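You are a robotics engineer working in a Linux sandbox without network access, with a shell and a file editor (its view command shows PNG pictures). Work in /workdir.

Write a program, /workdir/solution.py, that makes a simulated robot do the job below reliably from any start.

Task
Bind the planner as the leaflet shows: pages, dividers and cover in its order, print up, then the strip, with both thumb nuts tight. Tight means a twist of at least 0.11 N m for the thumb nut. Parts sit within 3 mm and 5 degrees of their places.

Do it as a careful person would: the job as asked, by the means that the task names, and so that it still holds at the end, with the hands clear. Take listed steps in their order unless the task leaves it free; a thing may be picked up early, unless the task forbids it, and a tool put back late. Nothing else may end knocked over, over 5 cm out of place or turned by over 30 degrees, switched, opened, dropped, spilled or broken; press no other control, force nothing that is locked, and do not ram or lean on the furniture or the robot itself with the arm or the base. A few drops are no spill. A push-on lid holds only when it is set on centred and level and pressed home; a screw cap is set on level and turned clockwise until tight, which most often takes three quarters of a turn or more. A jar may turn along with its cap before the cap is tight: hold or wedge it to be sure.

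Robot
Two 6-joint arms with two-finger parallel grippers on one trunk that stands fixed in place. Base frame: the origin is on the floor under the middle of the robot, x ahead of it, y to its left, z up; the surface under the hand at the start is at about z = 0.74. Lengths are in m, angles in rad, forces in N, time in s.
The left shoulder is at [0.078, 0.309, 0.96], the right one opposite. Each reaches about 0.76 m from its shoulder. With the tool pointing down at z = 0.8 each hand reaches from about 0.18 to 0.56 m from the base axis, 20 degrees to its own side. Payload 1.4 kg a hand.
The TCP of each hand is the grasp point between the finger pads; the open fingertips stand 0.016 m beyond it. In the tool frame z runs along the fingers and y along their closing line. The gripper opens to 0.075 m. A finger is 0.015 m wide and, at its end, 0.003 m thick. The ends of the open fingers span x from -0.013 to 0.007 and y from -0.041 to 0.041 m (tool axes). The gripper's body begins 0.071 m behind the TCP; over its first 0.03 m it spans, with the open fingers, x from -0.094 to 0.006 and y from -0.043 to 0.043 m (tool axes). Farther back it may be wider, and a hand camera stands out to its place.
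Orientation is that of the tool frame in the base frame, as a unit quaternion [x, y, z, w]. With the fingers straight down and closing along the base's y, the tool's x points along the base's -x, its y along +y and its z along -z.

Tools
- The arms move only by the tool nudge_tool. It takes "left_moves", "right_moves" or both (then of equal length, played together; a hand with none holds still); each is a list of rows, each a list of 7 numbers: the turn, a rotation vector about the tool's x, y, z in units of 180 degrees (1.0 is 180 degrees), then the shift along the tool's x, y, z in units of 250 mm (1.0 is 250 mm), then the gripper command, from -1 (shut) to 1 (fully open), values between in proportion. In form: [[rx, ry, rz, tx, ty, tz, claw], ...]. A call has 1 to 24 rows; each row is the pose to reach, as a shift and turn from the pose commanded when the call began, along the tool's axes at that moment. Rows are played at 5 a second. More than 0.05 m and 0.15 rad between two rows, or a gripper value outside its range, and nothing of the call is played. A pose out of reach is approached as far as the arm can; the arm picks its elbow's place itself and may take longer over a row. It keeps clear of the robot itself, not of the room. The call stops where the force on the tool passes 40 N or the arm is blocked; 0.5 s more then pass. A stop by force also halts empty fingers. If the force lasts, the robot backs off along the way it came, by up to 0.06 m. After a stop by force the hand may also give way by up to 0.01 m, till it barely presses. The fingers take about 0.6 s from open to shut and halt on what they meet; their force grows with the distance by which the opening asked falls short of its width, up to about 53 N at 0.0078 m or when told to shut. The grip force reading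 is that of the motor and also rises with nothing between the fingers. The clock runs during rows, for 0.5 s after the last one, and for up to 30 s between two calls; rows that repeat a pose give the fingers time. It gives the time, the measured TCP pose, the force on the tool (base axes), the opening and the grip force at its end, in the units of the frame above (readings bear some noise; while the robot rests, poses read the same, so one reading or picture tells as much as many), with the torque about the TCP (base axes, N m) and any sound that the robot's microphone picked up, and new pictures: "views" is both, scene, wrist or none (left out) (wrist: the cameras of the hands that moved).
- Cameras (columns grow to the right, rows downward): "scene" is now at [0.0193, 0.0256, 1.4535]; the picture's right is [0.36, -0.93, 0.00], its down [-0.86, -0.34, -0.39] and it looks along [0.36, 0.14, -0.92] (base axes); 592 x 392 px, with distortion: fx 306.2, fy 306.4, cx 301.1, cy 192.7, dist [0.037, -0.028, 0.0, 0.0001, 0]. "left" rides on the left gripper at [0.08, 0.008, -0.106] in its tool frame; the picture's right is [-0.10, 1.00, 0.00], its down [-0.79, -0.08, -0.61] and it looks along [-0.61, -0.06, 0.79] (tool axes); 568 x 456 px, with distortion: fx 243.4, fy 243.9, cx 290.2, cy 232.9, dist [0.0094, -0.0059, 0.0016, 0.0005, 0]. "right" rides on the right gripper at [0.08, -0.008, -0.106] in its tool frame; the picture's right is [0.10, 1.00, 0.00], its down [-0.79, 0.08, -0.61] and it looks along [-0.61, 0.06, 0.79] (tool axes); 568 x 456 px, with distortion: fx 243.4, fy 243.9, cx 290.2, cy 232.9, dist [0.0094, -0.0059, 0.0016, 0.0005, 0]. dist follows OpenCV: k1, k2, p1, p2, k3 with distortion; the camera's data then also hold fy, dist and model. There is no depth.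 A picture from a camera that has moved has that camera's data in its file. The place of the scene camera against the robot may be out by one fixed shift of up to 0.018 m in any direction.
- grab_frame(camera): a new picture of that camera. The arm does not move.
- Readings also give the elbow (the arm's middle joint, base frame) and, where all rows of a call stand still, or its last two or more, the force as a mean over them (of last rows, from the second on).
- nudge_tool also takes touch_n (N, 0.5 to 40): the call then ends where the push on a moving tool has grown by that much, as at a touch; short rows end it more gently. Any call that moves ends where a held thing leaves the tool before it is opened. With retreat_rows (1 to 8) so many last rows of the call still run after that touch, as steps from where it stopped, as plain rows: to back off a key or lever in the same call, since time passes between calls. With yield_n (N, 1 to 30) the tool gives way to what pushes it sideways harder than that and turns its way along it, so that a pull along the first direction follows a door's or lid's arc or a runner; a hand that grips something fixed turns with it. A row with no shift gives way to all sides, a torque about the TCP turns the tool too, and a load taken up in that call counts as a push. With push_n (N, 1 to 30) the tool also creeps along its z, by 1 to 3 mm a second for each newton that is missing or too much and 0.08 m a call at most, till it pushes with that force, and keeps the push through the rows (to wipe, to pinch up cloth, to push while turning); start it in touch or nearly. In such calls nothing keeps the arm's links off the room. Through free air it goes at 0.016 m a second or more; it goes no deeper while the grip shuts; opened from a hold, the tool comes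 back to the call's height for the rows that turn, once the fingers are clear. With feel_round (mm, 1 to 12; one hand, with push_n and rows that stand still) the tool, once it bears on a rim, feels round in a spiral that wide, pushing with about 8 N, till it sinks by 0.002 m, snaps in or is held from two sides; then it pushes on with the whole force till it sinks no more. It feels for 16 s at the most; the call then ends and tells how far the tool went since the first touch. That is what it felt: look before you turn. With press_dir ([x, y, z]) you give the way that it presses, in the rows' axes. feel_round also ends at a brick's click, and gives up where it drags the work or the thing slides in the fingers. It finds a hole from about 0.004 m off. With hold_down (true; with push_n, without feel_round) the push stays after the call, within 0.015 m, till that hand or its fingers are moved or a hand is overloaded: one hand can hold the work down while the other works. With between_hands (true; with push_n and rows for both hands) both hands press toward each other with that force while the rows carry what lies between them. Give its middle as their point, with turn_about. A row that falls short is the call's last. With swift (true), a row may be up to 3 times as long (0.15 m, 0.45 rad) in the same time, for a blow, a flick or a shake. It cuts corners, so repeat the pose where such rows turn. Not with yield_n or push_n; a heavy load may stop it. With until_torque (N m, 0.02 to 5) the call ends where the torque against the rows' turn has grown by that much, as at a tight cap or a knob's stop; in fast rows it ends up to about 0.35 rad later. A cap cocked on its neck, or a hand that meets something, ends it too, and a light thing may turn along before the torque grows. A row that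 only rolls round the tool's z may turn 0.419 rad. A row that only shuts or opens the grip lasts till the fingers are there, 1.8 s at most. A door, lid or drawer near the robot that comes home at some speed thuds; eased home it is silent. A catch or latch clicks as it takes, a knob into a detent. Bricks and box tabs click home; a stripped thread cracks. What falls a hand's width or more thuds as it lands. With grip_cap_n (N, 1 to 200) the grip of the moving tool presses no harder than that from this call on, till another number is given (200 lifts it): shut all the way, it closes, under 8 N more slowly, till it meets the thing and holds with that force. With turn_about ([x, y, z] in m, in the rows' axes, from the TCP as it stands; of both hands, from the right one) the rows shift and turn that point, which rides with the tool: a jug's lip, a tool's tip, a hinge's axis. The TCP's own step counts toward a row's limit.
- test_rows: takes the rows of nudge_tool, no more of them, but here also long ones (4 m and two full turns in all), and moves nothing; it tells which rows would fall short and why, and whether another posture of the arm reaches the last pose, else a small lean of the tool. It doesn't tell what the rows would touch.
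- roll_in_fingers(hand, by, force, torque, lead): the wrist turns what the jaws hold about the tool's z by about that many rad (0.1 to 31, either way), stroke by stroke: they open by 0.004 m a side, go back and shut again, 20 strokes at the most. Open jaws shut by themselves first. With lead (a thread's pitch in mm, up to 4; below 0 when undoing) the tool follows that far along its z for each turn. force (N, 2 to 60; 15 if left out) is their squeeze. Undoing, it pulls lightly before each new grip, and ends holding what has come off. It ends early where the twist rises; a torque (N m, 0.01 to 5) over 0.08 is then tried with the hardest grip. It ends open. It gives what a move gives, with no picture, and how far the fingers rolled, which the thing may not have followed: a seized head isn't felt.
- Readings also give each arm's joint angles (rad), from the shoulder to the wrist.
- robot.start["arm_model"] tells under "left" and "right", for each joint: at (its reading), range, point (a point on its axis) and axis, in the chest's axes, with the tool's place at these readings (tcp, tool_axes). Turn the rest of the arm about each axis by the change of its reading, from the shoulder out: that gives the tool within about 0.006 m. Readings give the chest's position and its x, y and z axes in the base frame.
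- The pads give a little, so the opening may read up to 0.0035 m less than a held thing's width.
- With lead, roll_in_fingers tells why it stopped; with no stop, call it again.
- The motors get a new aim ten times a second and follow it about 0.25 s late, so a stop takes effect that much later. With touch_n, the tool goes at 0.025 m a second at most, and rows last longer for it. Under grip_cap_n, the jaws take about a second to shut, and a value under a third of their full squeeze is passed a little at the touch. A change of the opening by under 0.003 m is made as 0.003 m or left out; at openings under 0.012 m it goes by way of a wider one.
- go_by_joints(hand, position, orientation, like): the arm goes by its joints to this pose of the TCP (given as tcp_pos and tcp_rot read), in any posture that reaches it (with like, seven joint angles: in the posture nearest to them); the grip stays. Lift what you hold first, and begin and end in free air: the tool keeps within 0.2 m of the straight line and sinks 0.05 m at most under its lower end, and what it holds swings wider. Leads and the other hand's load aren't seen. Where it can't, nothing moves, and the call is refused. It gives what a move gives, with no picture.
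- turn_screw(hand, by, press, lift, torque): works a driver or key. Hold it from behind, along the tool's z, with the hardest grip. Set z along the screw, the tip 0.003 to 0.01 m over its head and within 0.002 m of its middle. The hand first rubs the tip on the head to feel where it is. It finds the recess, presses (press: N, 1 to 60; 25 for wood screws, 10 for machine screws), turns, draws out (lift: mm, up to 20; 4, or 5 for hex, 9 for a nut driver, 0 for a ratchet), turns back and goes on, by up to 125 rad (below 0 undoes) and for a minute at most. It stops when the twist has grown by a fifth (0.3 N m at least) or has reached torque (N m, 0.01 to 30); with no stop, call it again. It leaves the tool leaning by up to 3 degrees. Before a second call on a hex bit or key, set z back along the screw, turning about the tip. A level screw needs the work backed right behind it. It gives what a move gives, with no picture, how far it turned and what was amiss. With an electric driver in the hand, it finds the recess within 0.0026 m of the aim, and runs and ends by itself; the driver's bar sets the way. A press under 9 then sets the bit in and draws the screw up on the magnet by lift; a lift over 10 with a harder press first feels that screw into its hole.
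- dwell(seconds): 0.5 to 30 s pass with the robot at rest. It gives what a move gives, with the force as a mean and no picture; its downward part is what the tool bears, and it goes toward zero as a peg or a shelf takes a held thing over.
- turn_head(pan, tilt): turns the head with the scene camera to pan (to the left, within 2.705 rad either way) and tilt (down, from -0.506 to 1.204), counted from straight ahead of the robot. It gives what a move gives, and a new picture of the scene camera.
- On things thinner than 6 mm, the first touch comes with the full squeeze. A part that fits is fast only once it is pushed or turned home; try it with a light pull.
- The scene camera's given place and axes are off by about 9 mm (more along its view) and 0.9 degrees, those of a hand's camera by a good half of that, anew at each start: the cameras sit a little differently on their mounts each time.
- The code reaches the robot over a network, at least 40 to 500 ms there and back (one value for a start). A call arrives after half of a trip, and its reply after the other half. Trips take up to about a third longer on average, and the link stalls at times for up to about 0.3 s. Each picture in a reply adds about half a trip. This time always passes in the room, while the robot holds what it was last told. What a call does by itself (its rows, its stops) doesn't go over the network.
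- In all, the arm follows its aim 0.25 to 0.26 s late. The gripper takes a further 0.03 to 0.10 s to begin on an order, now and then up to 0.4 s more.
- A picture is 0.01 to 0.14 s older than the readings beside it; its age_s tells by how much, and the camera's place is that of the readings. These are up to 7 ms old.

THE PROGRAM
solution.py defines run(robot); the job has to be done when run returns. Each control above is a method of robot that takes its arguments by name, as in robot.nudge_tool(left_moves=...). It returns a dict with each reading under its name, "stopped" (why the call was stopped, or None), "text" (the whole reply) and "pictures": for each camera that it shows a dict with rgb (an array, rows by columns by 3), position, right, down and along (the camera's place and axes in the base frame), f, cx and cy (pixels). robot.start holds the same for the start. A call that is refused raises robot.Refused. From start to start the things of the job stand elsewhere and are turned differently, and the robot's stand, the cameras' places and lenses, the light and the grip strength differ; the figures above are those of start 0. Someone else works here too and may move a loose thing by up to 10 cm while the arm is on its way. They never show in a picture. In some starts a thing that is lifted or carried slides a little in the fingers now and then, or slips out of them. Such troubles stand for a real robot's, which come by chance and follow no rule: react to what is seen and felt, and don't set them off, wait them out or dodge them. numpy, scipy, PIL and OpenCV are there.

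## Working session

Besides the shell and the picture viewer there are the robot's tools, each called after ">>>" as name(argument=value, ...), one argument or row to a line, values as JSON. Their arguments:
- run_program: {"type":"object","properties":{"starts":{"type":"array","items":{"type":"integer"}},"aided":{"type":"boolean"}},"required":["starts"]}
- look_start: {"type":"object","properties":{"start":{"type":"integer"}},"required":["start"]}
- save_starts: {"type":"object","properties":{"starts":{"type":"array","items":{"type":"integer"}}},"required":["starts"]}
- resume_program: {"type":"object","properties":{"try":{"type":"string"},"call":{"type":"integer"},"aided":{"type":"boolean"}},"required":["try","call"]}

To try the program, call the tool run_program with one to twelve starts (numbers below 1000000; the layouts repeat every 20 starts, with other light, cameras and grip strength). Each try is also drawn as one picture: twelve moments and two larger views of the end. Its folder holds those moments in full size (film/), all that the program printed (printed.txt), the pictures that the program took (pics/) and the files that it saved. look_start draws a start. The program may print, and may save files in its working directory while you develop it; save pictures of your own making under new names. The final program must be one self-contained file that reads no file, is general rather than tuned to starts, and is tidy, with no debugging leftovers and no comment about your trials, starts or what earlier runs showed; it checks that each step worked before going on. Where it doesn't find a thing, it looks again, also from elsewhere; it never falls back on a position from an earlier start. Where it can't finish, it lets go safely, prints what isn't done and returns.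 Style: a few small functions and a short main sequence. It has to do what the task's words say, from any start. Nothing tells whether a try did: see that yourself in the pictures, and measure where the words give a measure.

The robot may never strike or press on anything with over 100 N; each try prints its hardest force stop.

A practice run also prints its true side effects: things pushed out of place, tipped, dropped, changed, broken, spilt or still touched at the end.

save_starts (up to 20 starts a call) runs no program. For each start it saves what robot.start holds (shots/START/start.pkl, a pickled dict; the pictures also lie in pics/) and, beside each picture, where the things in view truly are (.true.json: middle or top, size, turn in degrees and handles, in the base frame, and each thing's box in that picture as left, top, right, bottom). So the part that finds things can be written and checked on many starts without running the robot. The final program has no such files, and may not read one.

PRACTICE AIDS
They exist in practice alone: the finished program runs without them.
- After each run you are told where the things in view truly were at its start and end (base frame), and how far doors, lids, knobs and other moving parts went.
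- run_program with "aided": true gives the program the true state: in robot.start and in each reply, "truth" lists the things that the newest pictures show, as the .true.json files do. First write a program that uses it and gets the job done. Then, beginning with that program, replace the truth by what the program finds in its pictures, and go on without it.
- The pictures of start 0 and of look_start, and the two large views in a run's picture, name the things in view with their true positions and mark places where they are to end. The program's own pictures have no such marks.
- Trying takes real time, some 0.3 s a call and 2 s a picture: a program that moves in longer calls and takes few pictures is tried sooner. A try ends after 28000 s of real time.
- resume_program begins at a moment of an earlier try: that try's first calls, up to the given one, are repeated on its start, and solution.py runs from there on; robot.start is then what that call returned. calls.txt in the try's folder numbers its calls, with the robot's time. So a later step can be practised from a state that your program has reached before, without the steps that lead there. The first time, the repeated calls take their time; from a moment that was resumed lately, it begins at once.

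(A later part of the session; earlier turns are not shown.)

```bash
cd /workdir; ls; wc -l src/*
```

```text
__pycache__
an1.py
an2.py
an3.py
an4.py
an4b.py
an5.py
an6.py
build.py
cal.pkl
core.py
dev.py
devwrap.py
ds.py
e1.py
e10.py
e11.py
e12.py
e2.py
e3.py
e4.py
e5.py
e6.py
e6b.py
e7.py
e8.py
e9.py
e_state.py
kin.py
lg.py
nv.py
pics
pv.py
rp.py
runs
shots
solution.py
src
src_018
src_031
st.py
start0
t1.py
t10.py
t11.py
t12.py
t13.py
t14.py
t15.py
t16.py
t17.py
t18.py
t19.py
t2.py
t20.py
t21.py
t22.py
t23.py
t24.py
t25.py
t26.py
t3.py
t4.py
t5.py
t6.py
t7.py
t8.py
t9.py
tr.py
v
view.py
vis.py
  191 src/10_head.py
  290 src/20_vision.py
  255 src/30_arm.py
  160 src/40_find.py
  115 src/50_plan.py
  230 src/60_handle.py
  100 src/70_nuts.py
   45 src/80_main.py
 1386 total
```

```bash
cd /workdir; cat src/10_head.py src/20_vision.py
```

```text
"""Binds the post-bound planner: threads pages, dividers, cover and strip on the posts and screws the nuts tight.

Poses are 4x4 matrices in the base frame. A part's frame lies in the middle of its top face, x along its
length and y toward its holes. A hand's frame has the tool's axes and lies between the fingertips.
"""
import functools
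import itertools
from dataclasses import dataclass

import cv2
import numpy as np
from scipy.ndimage import gaussian_filter1d
from scipy.optimize import least_squares
from scipy.spatial.transform import Rotation

TABLE = 0.74
TRAY, RAILS = TABLE + 0.004, TABLE + 0.012
FAR_EDGE = 0.66
POST_TOP = TABLE + 0.0475
CLEAR = POST_TOP + 0.018
HOLE_X, HOLE_Y, HOLE_RADIUS = 0.052, 0.018, 0.003
NUT_HEIGHT, NUT_RADIUS, CHAMFER = 0.0135, 0.00968, 0.00155
OPEN = 0.075

# Colours against the white cloth: log(red / green), log(blue / green), log(brightness).
TINTS = {
    "pale green": (-0.26, -0.18, 0.0), "green": (-0.57, -0.46, -0.35),
    "pale yellow": (0.05, -0.44, 0.1), "yellow": (0.15, -1.15, 0.05),
    "pale pink": (0.27, 0.12, 0.05), "pink": (0.62, 0.23, -0.08),
    "purple": (0.18, 0.36, -0.1), "brown": (0.27, -0.29, -0.65), "wood": (0.27, -0.52, -0.25),
    "white": (0.0, 0.0, 0.0), "grey": (0.0, 0.02, -0.8),
}


@dataclass(eq=False)
class Part:
    name: str
    tint: str
    thick: float
    length: float = 0.150
    width: float = 0.056
    corner: float = 0.004
    hole_y: float = HOLE_Y
    post: float = 0.0
    turned: float = 0.0
    printed: bool = False
    on_posts: bool = False
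    pose: np.ndarray = None

    @property
    def round(self):
        return self.length == self.width


PLANNER = Part("planner", "purple", 0.05)


class Trouble(Exception):
    """A step did not work out and may be tried again."""


class Missing(Exception):
    """Something that the job needs is not to be had."""


# ---------------------------------------------------------------- geometry

def turn(vector):
    return cv2.Rodrigues(np.array(vector, float))[0]


def turn_of(matrix):
    return Rotation.from_matrix(matrix[:3, :3]).as_rotvec()


def frame(position=(0, 0, 0), axes=None):
    pose = np.eye(4)
    pose[:3, 3] = position
    if axes is not None:
        pose[:3, :3] = axes
    return pose


def inverse(pose):
    return frame(-pose[:3, :3].T @ pose[:3, 3], pose[:3, :3].T)


def step_of(numbers):
    """The pose given by a shift and a rotation vector."""
    return frame(numbers[:3], turn(numbers[3:6]))


def numbers_of(pose):
    return np.r_[pose[:3, 3], turn_of(pose)]


def apply(pose, points):
    return np.asarray(points) @ pose[:3, :3].T + pose[:3, 3]


def flat(x, y, z, yaw):
    return frame((x, y, z), turn((0, 0, yaw)))


def yaw_of(pose):
    return np.arctan2(pose[1, 0], pose[0, 0])


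def tilt_of(pose):
    return np.arccos(min(1.0, abs(pose[2, 2])))


def levelled(pose, z=None):
    return flat(pose[0, 3], pose[1, 3], pose[2, 3] if z is None else z, yaw_of(pose))


def raised(pose, height):
    return frame((0, 0, height)) @ pose


def apart(a, b):
    return np.linalg.norm(a[:2, 3] - b[:2, 3])


def between(a, b, share):
    swing = turn(share * turn_of(b[:3, :3] @ a[:3, :3].T))
    return frame(a[:3, 3] + share * (b[:3, 3] - a[:3, 3]), swing @ a[:3, :3])


def wrap(angle):
    return (angle + np.pi) % (2 * np.pi) - np.pi


def squared_up(axes):
    return Rotation.from_matrix(np.array(axes, float).T).as_matrix()


HALF_TURN = flat(0, 0, 0, np.pi)
JOINTS = [0, 1, 3, 4, 5, 6]


def same_way_round(pose, other):
    return pose if abs(wrap(yaw_of(pose) - yaw_of(other))) < np.pi / 2 else pose @ HALF_TURN


class Chain:
    """Kinematics of one arm: a turret, three joints in an upright plane, a sideways lean and a roll."""

    def __init__(self, model, chest):
        self.at = np.array(model["at"])[JOINTS]
        self.low, self.high = np.array(model["range"])[JOINTS].T
        self.points = np.array(model["point"])[JOINTS] + chest
        self.axes = np.array([a / np.linalg.norm(a) for a in np.array(model["axis"])[JOINTS]])
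        self.home = frame(np.array(model["tcp"]) + chest, squared_up(model["tool_axes"]))
        p = self.points
        wrist = p[5] + self.axes[5] * ((p[4] - p[5]) @ self.axes[5])
        self.wrist = apply(inverse(self.home), wrist)
        self.links = np.linalg.norm([(p[1] - p[0]) * (1, 1, 0), p[2] - p[1], p[3] - p[2], wrist - p[3]], axis=1)
        self.zero = self.angles(self.home)
        self.signs = np.array([np.sign(self.angles(self.forward(self.at + 0.05 * e)) - self.zero) @ e
                               for e in np.eye(6)])

    def forward(self, joints):
        pose = np.eye(4)
        for point, axis, angle in zip(self.points, self.axes, joints - self.at):
            swing = turn(axis * angle)
            pose = pose @ frame(point - swing @ point, swing)
        return pose @ self.home

    def angles(self, pose):
        offset, upper, fore, last = self.links
        wrist = apply(pose, self.wrist)
        dx, dy = wrist[:2] - self.points[0, :2]
        turret = np.arctan2(dy, dx)
        axes = turn((0, 0, -turret)) @ pose[:3, :3]
        dip = np.arctan2(axes[0, 2], axes[2, 2]) % (2 * np.pi)
        across = np.array([np.cos(dip), 0, -np.sin(dip)]) @ axes
        out = np.hypot(dx, dy) - offset - last * np.sin(dip)
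        up = wrist[2] - self.points[1, 2] - last * np.cos(dip)
        bend = np.arccos(np.clip((out ** 2 + up ** 2 - upper ** 2 - fore ** 2) / (2 * upper * fore), -1, 1))
        shoulder = np.arctan2(out, up) - np.arctan2(fore * np.sin(bend), upper + fore * np.cos(bend))
        lean = np.arcsin(np.clip(axes[1, 2], -1, 1))
        return np.array([turret, shoulder, bend, dip - shoulder - bend, lean, np.arctan2(across[1], across[0])])

    def backward(self, pose):
        return self.at + self.signs * (self.angles(pose) - self.zero)

    def room(self, joints):
        """How far (rad) the nearest joint is from its stop, or the elbow from being nearly straight."""
        bend = self.zero[2] + joints[2] - self.at[2]
        return min((joints - self.low).min(), (self.high - joints).min(), 0.5 * (bend - 0.15))


# ---------------------------------------------------------------- pictures

def camera_pose(shot):
    return frame(shot["position"], squared_up([shot["right"], shot["down"], shot["along"]]))


class Picture:
    """One picture with the camera's pose, its colours and the pixels that are hidden by the hand."""

    def __init__(self, shot, pose, white=None):
        self.rgb, self.pose = shot["rgb"].astype(np.float32), pose
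        self.focal, self.middle = np.array([shot["f"], shot["fy"]]), np.array([shot["cx"], shot["cy"]])
        self.lens = np.array(shot["dist"], float)
        self.free = np.ones(self.rgb.shape[:2], np.float32)
        self.white = white

    def project(self, points):
        p = apply(inverse(self.pose), points)
        depth = np.maximum(p[..., 2], 1e-3)
        x, y = p[..., 0] / depth, p[..., 1] / depth
        k1, k2, p1, p2, k3 = self.lens
        r = np.minimum(x * x + y * y, 2.5)
        gain = 1 + r * (k1 + r * (k2 + r * k3))
        bent = [x * gain + 2 * p1 * x * y + p2 * (r + 2 * x * x), y * gain + p1 * (r + 2 * y * y) + 2 * p2 * x * y]
        return np.stack(bent, -1) * self.focal + self.middle

    def hide(self, corners, margin=3):
        ahead = corners[apply(inverse(self.pose), corners)[:, 2] > 0.01]
        if len(ahead):
            hull = cv2.convexHull(np.clip(self.project(ahead), -3000, 3000).round().astype(np.int32))
            cv2.fillConvexPoly(self.free, hull, 0)
            cv2.polylines(self.free, [hull], True, 0, 2 * margin)

    def find_white(self):
        """The colour of the table cloth in this picture."""
        pixels = self.project(grid(np.array([0.45, 0.15]), 0.6, 0.005, TABLE) * (0.35, 1, 1) + (0.3, 0, 0))
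        rgb = sample(self.rgb, pixels)[sample(self.free, pixels) > 0.9]
        rgb = rgb[rgb.max(1) < 250]
        return np.median(rgb[rgb.min(1) >= np.percentile(rgb.min(1), 80)], 0)

    def tints(self):
        log = np.log(cv2.GaussianBlur(self.rgb, (0, 0), 0.7) / np.float32(self.white) + 0.03)
        return np.dstack([log[..., 0] - log[..., 1], log[..., 2] - log[..., 1], log.max(2)])

    def odds(self):
        weights = np.float32((25, 25, 5))
        seen, known = self.tints.reshape(-1, 3) * weights, np.float32(list(TINTS.values())) * weights
        squares = (known ** 2).sum(1)[:, None] - 2 * known @ seen.T + np.einsum("ij,ij->i", seen, seen)
        odds = np.exp(-np.sqrt(np.clip(squares, 0, 900)))
        return dict(zip(TINTS, (odds / (odds.sum(0) + 1e-5)).reshape(-1, *self.free.shape)))

    def likeness(self, tint):
        """For each pixel, from 0 to 1, how much it looks like that tint rather than any other."""
        if tint == "brass":
            return np.clip(-0.7 - 2 * self.tints[..., 1], 0, 1)
        if tint != "wood":
            return self.odds[tint]
        brownish, light = self.odds["wood"] + self.odds["brown"], self.tints[..., 2]
        around = (cv2.blur(brownish * light, (71, 71)) + 0.3 * TINTS["brown"][2]) / (cv2.blur(brownish, (71, 71)) + 0.3)
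        return brownish * np.clip(0.1 + 3.5 * (light - around), 0.2, 1)


def sample(image, pixels):
    places = np.clip(pixels, -9, 2000).astype(np.float32).reshape(len(pixels), -1, 2)
    return cv2.remap(image, places, None, cv2.INTER_LINEAR).reshape(pixels.shape[:-1] + image.shape[2:])


def grid(middle, radius, spacing, z):
    ticks = np.arange(-radius, radius, spacing)
    x, y = np.meshgrid(middle[0] + ticks, middle[1] + ticks)
    return np.dstack([x, y, np.full_like(x, z)])


def beyond(part, pose, points):
    """How far the points lie outside the part's outline; below zero inside it."""
    local = abs(apply(inverse(pose), points)[..., :2]) - (part.length / 2, part.width / 2) + part.corner
    return np.linalg.norm(np.maximum(local, 0), axis=-1) + np.minimum(local.max(-1), 0) - part.corner


@functools.cache
def outline_kernel(part, yaw, spacing):
    """Weights that add up a part's face and take off the band around it."""
    half = int((part.length / 2 + 0.017) / spacing)
    outside = beyond(part, flat(0, 0, 0, yaw), grid((spacing / 2,) * 2, (half + 0.5) * spacing - 1e-6, spacing, 0))
    face, band = outside < 0, (outside > 0.002) & (outside < 0.010)
    return np.float32(face / face.sum() - band / band.sum())


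def find_shapes(picture, part, middle, radius, z, count=1):
    """The best places (score, level pose) for the part's outline within a radius; either way round."""
    spacing = 0.0025 if radius < 0.15 or part.width < 0.03 else 0.005
    points = grid(middle, radius + 0.09, spacing, z)
    pixels = picture.project(points)
    evidence = (sample(picture.likeness(part.tint), pixels) - 0.5) * sample(picture.free, pixels)
    yaws = np.radians(np.arange(0, 180, 180 if part.round else 4))
    scores = np.array([cv2.filter2D(evidence, -1, outline_kernel(part, yaw, spacing), borderType=cv2.BORDER_CONSTANT)
                       for yaw in yaws])
    best, yaws = scores.max(0), yaws[scores.argmax(0)]
    best[(np.linalg.norm(points[..., :2] - middle, axis=2) > radius) | (points[..., 0] > FAR_EDGE)] = -1
    found = []
    for _ in range(count):
        at = np.unravel_index(best.argmax(), best.shape)
        found.append((float(best[at]), flat(*points[at], yaws[at])))
        best[np.linalg.norm(points - points[at], axis=2) < 0.05] = -1
    return found


def rim(part):
    """Points on the edge of the part's top face, and the outward direction at each."""
    if part.round:
        return part.corner * circle(40) - (0, 0, CHAMFER), circle(40)
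    x, y = part.length / 2 - part.corner, part.width / 2 - part.corner
    rows = [(u, s * y, 0, s) for s in (1, -1) for u in np.linspace(-x, x, 40)]
    rows += [(s * x, v, s, 0) for s in (1, -1) for v in np.linspace(-y, y, int(part.width / 0.0025))]
    rows += [(s * x, t * y, s * np.cos(a), t * np.sin(a))
             for s in (1, -1) for t in (1, -1) for a in (0.3, 0.65, 0.95, 1.3)]
    rows = np.array(rows)
    normals = np.c_[rows[:, 2:], np.zeros(len(rows))]
    return np.c_[rows[:, :2], np.zeros(len(rows))] + part.corner * normals, normals


def holes(part):
    return np.zeros((1, 3)) if part.round else np.array([(s * HOLE_X, part.hole_y, 0) for s in (-1, 1)])


def circle(count):
    angles = np.arange(count) * 2 * np.pi / count
    return np.c_[np.cos(angles), np.sin(angles), np.zeros(count)]


def hole_rims(part):
    ring = circle(16)
    return np.vstack([hole + HOLE_RADIUS * ring for hole in holes(part)]), np.vstack([-ring, -ring])


def facing(picture, pose, points, normals):
    return ((apply(inverse(pose), picture.pose[:3, 3]) - points) * normals).sum(1) > 0


def find_edges(picture, image, pose, points, normals, reach):
    """Looks across each edge point for the steepest change nearby; gives its pixel, direction and strength."""
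    pixels = picture.project(apply(pose, points))
    tangent = picture.project(apply(pose, points + 1e-3 * np.cross((0, 0, 1), normals))) - pixels
    tangent /= np.linalg.norm(tangent, axis=1)[:, None] + 1e-9
    out = tangent[:, ::-1] * (1, -1)
    out *= np.sign(((picture.project(apply(pose, points + 1e-3 * normals)) - pixels) * out).sum(1))[:, None]
    ticks = np.arange(-reach - 2, reach + 2.01, 0.25)
    line = pixels[:, None] + ticks[:, None] * out[:, None]
    profile = sum(sample(image, line + k * tangent[:, None]) for k in (-0.7, 0, 0.7)) / 3
    slope = 4 * gaussian_filter1d(profile, 2.0, axis=1, order=1)
    steep = np.linalg.norm(slope, axis=2) if slope.ndim == 3 else np.maximum(-slope, 0)
    steep *= sample(picture.free, line) > 0.99
    peak = (steep >= np.roll(steep, 1, 1)) & (steep > np.roll(steep, -1, 1)) & (abs(ticks) <= reach)
    k = np.clip((steep * peak * np.exp(-(ticks / reach) ** 2)).argmax(1), 1, len(ticks) - 2)
    before, here, after = (steep[np.arange(len(k)), k + d] for d in (-1, 0, 1))
    shift = ticks[k] + 0.25 * np.clip(0.5 * (before - after) / np.minimum(before - 2 * here + after, -1e-6), -1, 1)
    seen = sample(picture.free, pixels) > 0.99
    return pixels + shift[:, None] * out, out, here * (before > 0) * (after > 0) * peak.any(1) * seen


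def settle(picture, pose, expected, spread, points, pixels, out, weights, slack):
    """The pose that puts the points on the found edges, held toward the expected pose within the spread."""
    def misses(p):
        return ((picture.project(apply(p, points)) - pixels) * out).sum(1)

    for _ in range(5):
        miss = misses(pose)
        slopes = np.array([misses(pose @ step_of(1e-5 * e)) - miss for e in np.eye(6)]).T / 1e-5
        trust = weights / (1 + (miss / slack) ** 2) / (0.6 + slack) ** 2
        pull = numbers_of(inverse(pose) @ expected) / np.square(spread)
        normal = slopes.T @ (slopes * trust[:, None]) + np.diag(1 / np.square(spread))
        pose = pose @ step_of(np.linalg.solve(normal, pull - slopes.T @ (trust * miss)))
    return pose, misses(pose)


def spreads(side, height, tilt, yaw):
    return np.array([side, side, height, tilt, tilt, yaw])


def fit_colour(picture, part, expected, spread, reaches, flank):
    """Fits the outline to the patch of the part's colour, which takes in that much of the sides in view."""
    pose, likeness = expected, picture.likeness(part.tint)
    points, normals = rim(part)
    for reach in reaches:
        shape = points - np.outer(facing(picture, pose, points, normals), (0, 0, flank))
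        pixels, out, strength = find_edges(picture, likeness, pose, shape, normals, reach)
        pose, _ = settle(picture, pose, expected, spread, shape, pixels, out, 1.0 * (strength > 0.06), reach / 4)
    return pose


def fit_edges(picture, part, pose, expected, spread):
    """Refines the pose on the top face's edges. Gives it with the share of seen edge points that agree."""
    points, normals = rim(part)
    if not part.on_posts:
        points, normals = (np.vstack(pair) for pair in zip((points, normals), hole_rims(part)))
    for reach in (2.5, 1.5):
        top, foot = (picture.project(apply(pose, points - (0, 0, z))) for z in (0, part.thick))
        pixels, out, _ = find_edges(picture, picture.rgb, pose, points, normals, reach)
        flank = facing(picture, pose, points, normals) * abs(((foot - top) * out).sum(1))
        shape = points - np.outer((flank > 0) & (flank < 2.5), (0, 0, part.thick / 2))
        pixels, out, strength = find_edges(picture, picture.rgb, pose, shape, normals, reach)
        weights = (strength > 4) / (1 + np.minimum(flank, 2))
        pose, miss = settle(picture, pose, expected, spread, shape, pixels, out, weights, 0.35)
    seen = sample(picture.free, top) > 0.99
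    return pose, ((abs(miss) < 0.8) & (strength > 4)).sum() / max(seen.sum(), 20)


def fit_nut(picture, nut, expected, reaches):
    """Fits the upright nut to its patch of brass, then to the two edges of its chamfer."""
    rough = fit_colour(picture, nut, expected, spreads(0.01, 0.0002, 0.001, 0.001), reaches, nut.thick - CHAMFER)
    spread, (shoulder, normals) = spreads(0.01, 0.003 if nut.on_posts else 0.0002, 0.001, 0.001), rim(nut)
    points, normals = np.vstack([(nut.corner - CHAMFER) * normals, shoulder]), np.vstack([normals, normals])
    fits = []
    for pose in [rough] + [frame(CHAMFER * way) @ rough for way in circle(6)]:
        for reach in (1.5, 1.2):
            pixels, out, strength = find_edges(picture, picture.rgb, pose, points, normals, reach)
            pose, miss = settle(picture, pose, expected, spread, points, pixels, out, 1.0 * (strength > 4), 0.5)
        fits.append((np.sqrt(strength) * (strength > 4) * (abs(miss) < 0.8), pose))
    agreement, pose = max(fits, key=lambda fit: fit[0].sum())
    seen = sample(picture.free, picture.project(apply(pose, points))).sum()
    return pose, min(1.0, 1.2 * np.count_nonzero(agreement) / max(seen, 40))


def fit_part(picture, part, expected, spread, reaches=(20, 12, 6, 3)):
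    """The part's pose near the expected one, and the share of its edge that agrees with the picture."""
    if part.round:
        return fit_nut(picture, part, expected, reaches)
    fits = []
    for flank in (part.thick, 0.0, 0.01):
        start = fit_colour(picture, part, expected, spread, reaches, flank)
        fits.append(fit_edges(picture, part, start, expected, spread))
        if fits[-1][1] > 0.93:
            break
    return max(fits, key=lambda fit: fit[1])


def face_colours(picture, part, pose):
    face = grid((0, 0), 0.5, 0.02, 0) * (part.length - 0.02, part.width - 0.008, 0)
    pixels = picture.project(apply(pose, face))
    return sample(picture.rgb, pixels)[sample(picture.free, pixels) > 0.99]


def shows_print(picture, part, pose):
    """Whether there is white print on the part's face."""
    rgb = face_colours(picture, part, pose)
    rgb = rgb / np.median(rgb, 0)
    return np.mean((rgb[:, 1] > 1.2 * rgb[:, 2]) & (rgb[:, 2] > 0.95)) > 0.04


def hole_marks(picture, part, pose):
    """How clearly the holes, or the posts that stand in them, show where the pose puts them."""
    if part.on_posts:
        spots = np.array([hole + (0, 0, z) for hole in holes(part) for z in np.linspace(0.002, 0.03, 6)])
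        brass = np.clip(-0.2 - 2 * picture.tints[..., 1], 0, 1) * picture.free
        return sample(brass, picture.project(apply(pose, spots))).mean()
    face = np.median(face_colours(picture, part, pose), 0)
    spots = holes(part)[:, None] + np.vstack([0.0008 * circle(8), 0.006 * circle(8)])
    pixels = picture.project(apply(pose, spots))
    odd = np.linalg.norm(sample(picture.rgb, pixels) - face, axis=2) / np.linalg.norm(face)
    return np.mean((odd[:, :8].mean(1) - odd[:, 8:].mean(1)) * sample(picture.free, pixels).min(1))


def box(pose, part, grow=0.0):
    """The corners of the part at that pose."""
    halves = (part.length / 2 + grow, part.width / 2 + grow)
    return apply(pose, [(x * halves[0], y * halves[1], z) for x in (1, -1) for y in (1, -1) for z in (0, -part.thick)])


def finger_corners(side, opening):
    """The corners of one finger in the hand's frame."""
    rows = [(0.006, 0, 0), (0.006, 0.003, 0), (-0.004, 0, 0), (-0.004, 0.003, 0), (-0.05, 0, -0.048),
            (-0.09, 0, -0.08), (0.006, 0, -0.085), (0.006, 0.032, -0.072), (-0.05, 0.032, -0.072)]
    return (np.array(rows) + (0, opening / 2, 0)) * (1, side, 1)


PALM = np.array([(x, y, z) for x in (0.008, -0.094) for y in (0.075, -0.075) for z in (-0.082, -0.125)])


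def find_tip(brightest, near):
    """The pixel of a dark fingertip that points up in the picture."""
    left, top = (near - 24).astype(int)
    patch = cv2.resize(brightest[top:top + 56, left:left + 48], None, fx=4, fy=4, interpolation=cv2.INTER_CUBIC)
    finger, ground = np.percentile(patch[-40:], 15), np.percentile(patch[:100], 50)
    _, labels = cv2.connectedComponents(np.uint8(patch < 0.5 * (finger + ground)))
    rows, columns = np.nonzero(labels == np.bincount(labels[-1][labels[-1] > 0], minlength=2).argmax())
    return (np.array([columns[rows < rows.min() + 5].mean(), rows.min()]) + 0.5) / 4 - 0.5 + (left, top)
```

```bash
cd /workdir; cat src/30_arm.py src/40_find.py
```

```text
# ---------------------------------------------------------------- arms

TIP = frame((0, 0, 0.016))
TIP_MARKS = np.array([(0.0053, y, -0.0007) for y in (-0.0398, 0.0398)])
LEADS = np.array([(-7, -25, -17, -12, -12.5, -9), (7, 20, 13, 9.5, 12.5, 9)]) / 1000
PLAY = np.array([0.003, 0.0015, 0.0003, 0.0008, 0.0014, 0.001])
ENOUGH, AMPLE = 0.04, 0.25


def pointing(yaw, pitch=0.0, roll=0.0):
    """A hand that points down, its camera behind it as seen along the yaw, leaning forward by the pitch."""
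    return frame(axes=turn((0, 0, yaw)) @ turn((roll, 0, 0)) @ turn((0, np.pi - pitch, 0)))


class Arm:
    """One arm: what its readings truly mean, and moves that allow for the friction and play in its joints."""

    def __init__(self, robot, side):
        start = robot.start
        self.robot, self.side = robot, side
        self.chain = Chain(start["arm_model"][side], np.array(start["chest position"]))
        self.offsets, self.heading, self.slack, self.joints = np.zeros((4, 6))
        self.trim = np.zeros_like(LEADS)
        self.base, self.white, self.claw, self.load, self.grasp = np.eye(4), None, OPEN, None, None
        self.stopped = ""
        self.read(start)
        self.eye = self.mount = inverse(self.hand_at(self.joints)) @ camera_pose(start["pictures"][side])
        self.rest()

    def read(self, reply):
        axes = Rotation.from_quat(reply[self.side + "_tcp_rot"]).as_matrix()
        self.note_joints(self.chain.backward(frame(reply[self.side + "_tcp_pos"], axes)))
        self.reply, self.opening = reply, reply[self.side + "_opening"]

    def note_joints(self, joints):
        self.slack = np.clip(self.slack + joints - self.joints, -PLAY, PLAY)
        self.joints = joints

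    def hand_at(self, joints):
        return self.base @ self.chain.forward(joints + self.offsets) @ TIP

    def joints_for(self, hand):
        return self.chain.backward(inverse(self.base) @ hand @ inverse(TIP)) - self.offsets

    @property
    def hand(self):
        return self.hand_at(self.joints - self.slack)

    @property
    def carried(self):
        return self.hand @ inverse(self.grasp)

    def polar(self, point):
        """Bearing and distance of a point from the arm's first axis."""
        x, y = point[:2] - self.chain.points[0, :2]
        return np.arctan2(y, x), np.hypot(x, y)

    def spot(self, bearing, distance, z):
        return np.r_[self.chain.points[0, :2] + distance * np.array([np.cos(bearing), np.sin(bearing)]), z]

    def room(self, hand):
        """How far (rad) the pose is from the joints' stops and from bringing the hand or its camera to the body."""
        joints = self.joints_for(hand)
        room = self.chain.room(joints)
        if room < 0 or hand[0, 3] > 0.36:
            return room
        tip = self.chain.forward(joints) @ TIP
        x, y, z = (tip @ self.mount)[:3, 3]
        beam = max(x - 0.2, z - 0.877, abs(y) - 0.465)
        return min(room, 10 * min(beam, self.polar(tip[:3, 3])[1] - 0.185, np.hypot(*tip[:2, 3]) - 0.25))

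    def ease(self, hand):
        """The room at the pose and on the way up from it; more than ample counts as ample."""
        room = min(self.room(hand), AMPLE)
        return room if room < 0 else min(room, self.room(raised(hand, max(0.01, CLEAR - hand[2, 3]))))

    def placing(self, part, pose, grasp):
        """The hand's pose that puts the part there with that grasp; a round part is turned to suit the arm."""
        if part.round:
            pose = flat(*pose[:3, 3], self.polar(pose[:3, 3])[0] - yaw_of(grasp @ pointing(0)))
        return pose @ grasp

    def rest(self):
        """Makes the present pose the aim, after a call that has left the aim unknown."""
        tool = self.chain.forward(self.joints)
        like = self.reply[self.side + "_joint angles"]
        try:
            self.read(self.robot.go_by_joints(hand=self.side, position=tool[:3, 3].tolist(), like=like,
                                              orientation=Rotation.from_matrix(tool[:3, :3]).as_quat().tolist()))
        except self.robot.Refused:
            pass
        self.aim, self.heading = tool, np.zeros(6)

    def play(self, aims, passing=None, **options):
        """Sends the aims to the arm, with rows in between where they lie far apart. Tells whether all were reached."""
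        rows = []
        for a, b in zip([self.aim] + aims, aims):
            step = numbers_of(inverse(a) @ b)
            count = int(max(np.linalg.norm(step[:3]) / 0.048, np.linalg.norm(step[3:]) / 0.145)) + 1
            rows += [between(a, b, (k + 1) / count) for k in range(count)]
        for first in range(0, len(rows), 24):
            steps = [numbers_of(inverse(self.aim) @ row) for row in rows[first:first + 24]]
            moves = [[*map(float, s[3:] / np.pi), *map(float, s[:3] / 0.25), 2 * self.claw / OPEN - 1] for s in steps]
            reply = self.robot.nudge_tool(**{self.side + "_moves": moves}, **options)
            if passing is not None and first + 24 >= len(rows):
                for joints in passing:
                    self.note_joints(joints)
            self.read(reply)
            self.aim, self.stopped = rows[first + len(steps) - 1], reply["stopped"] or ""
            if reply["stopped"] or "out of reach" in reply["text"]:
                self.rest()
                return False
        return True

    def aim_for(self, motors, heading):
        """The aim that brings the joints there: ahead of each by what its friction holds back on that heading."""
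        load = np.clip(self.polar(self.chain.forward(motors)[:3, 3])[1] / 0.4, 0.6, 1.15)
        down, up = LEADS * (1, load, 1, 1, 1, 1) + self.trim
        return self.chain.forward(motors + (up + down + heading * (up - down)) / 2)

    def follow(self, path, hold=4, learn=0.5, **options):
        """Moves through the joint angles and learns from how closely the joints arrive."""
        aims, motors, slack = [], [self.joints], self.slack
        for joints in path:
            slack = np.where(abs(joints + slack - motors[-1]) > 3e-4, np.sign(joints + slack - motors[-1]) * PLAY, slack)
            motors.append(joints + slack)
            change = motors[-1] - motors[-2]
            self.heading = np.where(abs(change) > 3e-4, np.sign(change), self.heading)
            if not aims:
                aims.append(self.aim_for(motors[0], 0.8 * self.heading))
            aims.append(self.aim_for(motors[-1], self.heading))
        done = self.play(aims + aims[-1:] * hold, passing=motors[:-2] if len(motors) > 5 else None, **options)
        if done and hold > 2:
            lesson = learn * np.clip(motors[-1] - self.joints, -0.008, 0.008)
            self.trim = np.clip(self.trim + lesson * [self.heading < 0, self.heading > 0], -0.015, 0.015)
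        return done

    def line(self, start, target, step):
        """Joint angles on the way round the arm's foot to the target, closer together toward the end."""
        ends = []
        for hand in (start, target):
            (bearing, distance), yaw = self.polar(hand[:3, 3]), yaw_of(hand @ pointing(0))
            lean = turn_of(flat(0, 0, 0, -yaw) @ hand @ pointing(0))
            ends.append(np.r_[bearing, distance, hand[2, 3], bearing + wrap(yaw - bearing), lean])
        change = ends[1] - ends[0]
        span = max(np.linalg.norm(change[:3] * (ends[0][1], 1, 1)) / step, np.linalg.norm(change[3:]) / 0.11, 1e-6)
        left = [k for k in [*np.arange(int(span) + 1, 0, -1) - 0.2, 0.4, 0.2, 0.08] if k < span - 0.05]
        ways = [ends[1] - change * k / span for k in left + [0]]
        return [self.joints_for(frame(self.spot(*w[:3]), turn((0, 0, w[3])) @ turn(w[4:])) @ pointing(0)) for w in ways]

    def move(self, *targets, step=0.03, **options):
        """Moves the hand through the targets."""
        legs = zip((self.hand,) + targets, targets)
        return self.follow([joints for start, target in legs for joints in self.line(start, target, step)], **options)

    def travel(self, target, **options):
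        """Goes up clear of the posts, across and down to the target."""
        here = self.hand
        over = [raised(hand, CLEAR - hand[2, 3]) for hand in (here, target) if hand[2, 3] < CLEAR]
        near = apart(here, target) < 0.025 and np.linalg.norm(turn_of(inverse(here) @ target)) < 0.2
        return self.move(*([] if near else over), target, **options)

    def home_in(self, target):
        """Comes down on the target with every joint in motion, which ends most closely where it is meant to."""
        joints = self.joints_for(target)
        back = self.joints_for(raised(target, 0.015)) - joints
        back = np.where(back < -1e-4, -1, 1) * np.maximum(abs(back), 0.018)
        self.move(self.hand_at(joints + back), hold=1)
        return self.follow([joints + share * back for share in (0.7, 0.45, 0.25, 0.1, 0)])

    def park(self):
        bearing = 0.7 if self.side == "left" else -0.7
        target = frame(self.spot(bearing, 0.28, 0.95)) @ pointing(bearing)
        if np.linalg.norm((self.hand - target)[:3, 3]) > 0.03:
            self.travel(target, hold=1, step=0.04)

    def relax(self):
        """Takes the lead off the joints, so that they do not creep on."""
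        self.heading = np.zeros(6)
        self.play([self.aim_for(self.joints, self.heading)])

    def grip(self, opening, **options):
        self.claw = opening
        self.play([self.aim] * 3, **options)

    def look(self):
        """A new picture of the hand's camera, with the hand itself masked."""
        shot = self.robot.grab_frame(camera=self.side)["pictures"][self.side]
        picture = Picture(shot, self.hand @ self.eye, self.white)
        for corners in (finger_corners(1, self.opening), finger_corners(-1, self.opening), PALM):
            picture.hide(apply(self.hand, corners))
        return picture

    def view(self, point, height, yaw=0.0, pitch=0.1, roll=0.0):
        """A pose in reach from which the camera, that high over the point, sees it clear of the fingers; or None."""
        for share, more in itertools.product((1, 0.5, 0), (0, 0.12, -0.12, 0.25, -0.25, 0.4, 0.55)):
            axes = pointing(self.polar(point)[0] + share * yaw, min(pitch + more, 0.7), roll)[:3, :3]
            ray = axes @ (-0.25, 0, 1)
            hand = frame(point + ray * height / ray[2] - axes @ self.eye[:3, 3], axes)
            hand[2, 3] = max(hand[2, 3], CLEAR)
            if self.room(hand) > 0.08:
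                return hand
        return None


def fit_arm(arm, views, tips, lens, height):
    """Fits the joints' offsets and the camera's place so that all views agree on one level part at that height."""
    def use(x):
        arm.offsets, arm.eye, arm.base = np.r_[0, x[:5]], arm.mount @ step_of(x[5:11]), frame((0, 0, x[11]))

    def misses(x):
        use(x)
        lens.pose, spot = arm.eye, inverse(flat(x[12], x[13], height, x[14]))
        errors = [numbers_of(spot @ arm.hand_at(joints) @ arm.eye @ seen) for joints, seen in views]
        errors = np.ravel(errors / spreads(0.0007, 0.0007, 0.006, 0.0025))
        errors = np.r_[errors, [] if tips is None else (lens.project(TIP_MARKS) - tips).ravel() / 0.4]
        return np.r_[np.arcsinh(errors / 2) * 2, x[:12] / np.repeat([0.04, 0.006, 0.01, 0.003], [5, 3, 3, 1])]

    last = arm.hand_at(views[-1][0]) @ arm.eye @ views[-1][1]
    use(least_squares(misses, np.r_[np.zeros(12), last[:2, 3], yaw_of(last)], x_scale=0.01).x)
    drift = np.mean([(arm.hand_at(joints) - arm.chain.forward(joints) @ TIP)[:2, 3] for joints, _ in views], 0)
    arm.base[:2, 3] = -drift


VIEWS = [(0.21, 0, 0.15, 0), (0.24, 0.6, 0.0, 0.15), (0.17, 1.1, 0.35, -0.2), (0.19, 0.4, 0.5, 0.25),
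         (0.17, 0, -0.1, -0.25), (0.25, -0.3, 0.45, -0.1), (0.18, -1.1, 0.1, 0.25), (0.21, -0.7, 0.4, -0.25),
         (0.16, -0.2, 0.25, 0.1), (0.19, 0.3, 0.1, -0.1)]


def calibrate(arm, part):
    """Looks at one resting part from many sides to learn where the hand and its camera truly are."""
    views, brightest, height = [], 0, part.pose[2, 3]
    for above, yaw, pitch, roll in VIEWS:
        middle = part.pose[:3, 3]
        hand = arm.view(middle, above, yaw, pitch, roll)
        if hand is None or not arm.move(hand):
            continue
        picture = arm.look()
        brightest = np.maximum(brightest, picture.rgb.max(2))
        _, rough = find_shapes(picture, part, middle[:2], 0.12, height)[0]
        pose, share = fit_part(picture, part, same_way_round(rough, part.pose), spreads(0.01, 0.01, 0.06, 0.1))
        note('cal', share=share, pose=pose)
        if share > 0.8:
            views.append((arm.joints - arm.slack, inverse(picture.pose) @ pose))
            fit_arm(arm, views, None, picture, height)
            part.pose = levelled(arm.hand @ arm.eye @ views[-1][1], height)
    if len(views) < 4:
        return False
    picture.pose = arm.eye
    tips = np.array([find_tip(brightest, near) for near in picture.project(TIP_MARKS)])
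    fit_arm(arm, views, tips, picture, height)
    note('calibrated', side=arm.side, views=len(views), offsets=arm.offsets, base=arm.base, eye=arm.eye)
    return True


# ---------------------------------------------------------------- finding things

LOOKOUTS = {"left": [(0.29, 0.5), (0.49, 0.5), (0.49, 0.22), (0.29, 0.22)],
            "right": [(0.29, -0.22), (0.49, -0.22), (0.49, 0.02), (0.29, 0.02)]}


class Bench:
    """The two arms and what is known about the things on the table."""

    def __init__(self, robot):
        self.arms = [Arm(robot, side) for side in LOOKOUTS]
        colours = ("green", "yellow", "pink")
        self.blocks = [Part(colour + " pages", "pale " + colour, 0.008) for colour in colours]
        self.dividers = [Part(colour + " divider", colour, 0.002) for colour in colours]
        self.sheets = [*itertools.chain(*zip(self.blocks, self.dividers)), Part("front cover", "purple", 0.002, printed=True),
                       Part("strip", "wood", 0.005, width=0.018, hole_y=0.0)]
        self.nuts = [Part("thumb nut", "brass", NUT_HEIGHT, 0.02, 0.02, NUT_RADIUS, 0.0, post)
                     for post in (-HOLE_X, HOLE_X)]
        self.bound = [Part("back cover", "purple", 0.0025, on_posts=True)]
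        self.trays, self.vacant = [], []

    def loose(self):
        return [part for part in self.sheets + self.nuts if not part.on_posts]

    def top(self):
        """The topmost sheet on the posts; its pose stands for the whole planner."""
        return self.bound[-1]

    def planner(self):
        """The planner with all that is on it, as a block that reaches up to the posts' tips."""
        top = self.top()
        PLANNER.pose = levelled(top.pose @ frame((0, top.hole_y - HOLE_Y, 0)), POST_TOP + 0.008)
        return PLANNER

    def level(self, part):
        """The height at which the part's top face is looked for."""
        if part in self.bound:
            return TABLE + sum(under.thick for under in self.bound[:self.bound.index(part) + 1])
        return part.thick + (TABLE + 0.002 if part.round else RAILS)

    def use(self, arm):
        for other in self.arms:
            if other is not arm:
                other.park()
        return arm


def matches(picture, part, middle, radius, z, count=1):
    """Where the part may lie within the radius, best first, as (quality, pose)."""
    found = []
    for score, pose in find_shapes(picture, part, middle[:2], radius, z, count):
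        if score < 0.33:
            break
        if part.round:
            pose, share = fit_nut(picture, part, pose, (6, 3))
            found.append((share * (score - 0.1), pose))
            continue
        pose, share = fit_part(picture, part, pose, spreads(0.01, 0.008, 0.03, 0.05), reaches=(10, 5, 3))
        if share < 0.5 or part.tint == "purple" and shows_print(picture, part, pose) != part.printed:
            continue
        if part.on_posts and part.name != "back cover":
            found.append((share * score, same_way_round(pose, part.pose)))
            continue
        marks, pose = max(((hole_marks(picture, part, p), p) for p in (pose, pose @ HALF_TURN)), key=lambda m: m[0])
        found.append((share * score * np.clip(0.5 + 4 * marks, 0.5, 1), pose))
    return sorted([match for match in found if match[0] > 0.3], key=lambda match: -match[0])


def survey(bench, shift=0.0):
    """Pictures of the whole table, taken by both hands from above."""
    pictures = []
    for arm in bench.arms:
        for x, y in LOOKOUTS[bench.use(arm).side]:
            hand = arm.view(np.array((x + shift, y + shift, TABLE)), 0.31, 8 * shift, 0.1 + 0.15 * (x > 0.4))
            if hand is not None:
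                arm.travel(hand, step=0.04)
                pictures.append(arm.look())
    return pictures


def hints(bench, pictures, part):
    """The distinct places where the pictures seem to show the part, best first."""
    found, places = [], []
    for picture in pictures:
        ray = picture.pose[:3, :3] @ (0, -0.3, 1)
        middle = picture.pose[:3, 3] + ray * (TABLE - picture.pose[2, 3]) / ray[2]
        found += matches(picture, part, middle, 0.26, bench.level(part), 2 + part.round)
    for _, pose in sorted(found, key=lambda match: -match[0]):
        if all(apart(pose, place) > 0.03 for place in places):
            places.append(pose)
    note('hints', name=part.name, found=found)
    return places


def inspect(bench, part, hint, arm=None):
    """Takes a close look at the place. Tells whether the part is there or nearby, and notes its pose."""
    arm = bench.use(arm or min(bench.arms, key=lambda a: a.polar(hint[:3, 3])[1]))
    for _ in range(2):
        hand = arm.view(hint[:3, 3], 0.19)
        if hand is None:
            return False
        arm.travel(hand)
        picture = arm.look()
        if part.width < 0.03 and not part.on_posts:
            picture.hide(box(bench.planner().pose, PLANNER))
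        found = [pose for quality, pose in matches(picture, part, hint[:3, 3], 0.12, bench.level(part), 2) if quality > 0.4]
        note('inspect', name=part.name, side=arm.side, hint=hint, found=found)
        if not found:
            return False
        part.pose = min(found, key=lambda pose: apart(pose, hint))
        if apart(part.pose, hint) < 0.03:
            break
        hint = part.pose
    return True


def locate(bench, part, arm=None):
    """Looks for the part where it was, then all over the table, then from other sides."""
    if part.pose is not None and inspect(bench, part, part.pose, arm):
        return
    for shift in (0.0, 0.05, -0.05):
        if any(inspect(bench, part, hint) for hint in hints(bench, survey(bench, shift), part)[:4]):
            return
    raise Missing(f"the {part.name} was not found")


def calibrate_on(bench, arm, parts):
    """Calibrates the arm on whichever of the parts it sees best."""
    for bearing in (0.4, 0.0, 0.8, -0.4):
        middle = bench.use(arm).spot(bearing, 0.35, TABLE)
        arm.travel(arm.view(middle, 0.33), step=0.04)
        picture = arm.look()
        picture.white = picture.find_white()
        found = [(quality - 2 * abs(arm.polar(pose[:3, 3])[1] - 0.36), part, pose) for part in parts
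                 for quality, pose in matches(picture, part, middle, 0.25, bench.level(part)) if quality > 0.45]
        if found:
            _, part, pose = max(found, key=lambda match: match[0])
            part.pose, arm.white = levelled(pose, bench.level(part)), picture.white
            if calibrate(arm, part):
                return
    raise Missing(f"the {arm.side} hand's camera could not be calibrated")


def take_stock(bench):
    """Calibrates both arms and finds the parts and their trays."""
    for arm, parts in zip(bench.arms, (bench.blocks, bench.dividers)):
        calibrate_on(bench, arm, parts)
    pictures = survey(bench)
    for part in bench.bound + bench.sheets:
        part.pose = next(iter(hints(bench, pictures, part)), None)
    for nut, pose in zip(bench.nuts, hints(bench, pictures, bench.nuts[0])):
        nut.pose = pose
    for part in bench.bound + bench.sheets + bench.nuts:
        if part.pose is None:
            locate(bench, part)
    for parts in (bench.blocks, bench.dividers):
        x, y, yaw = np.median([(*part.pose[:2, 3], yaw_of(part.pose)) for part in parts], 0)
        bench.trays.append(Part("tray", "grey", 0.012, 0.3, 0.28, pose=flat(x, y, RAILS, yaw) @ frame((0.056, 0, 0))))
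```

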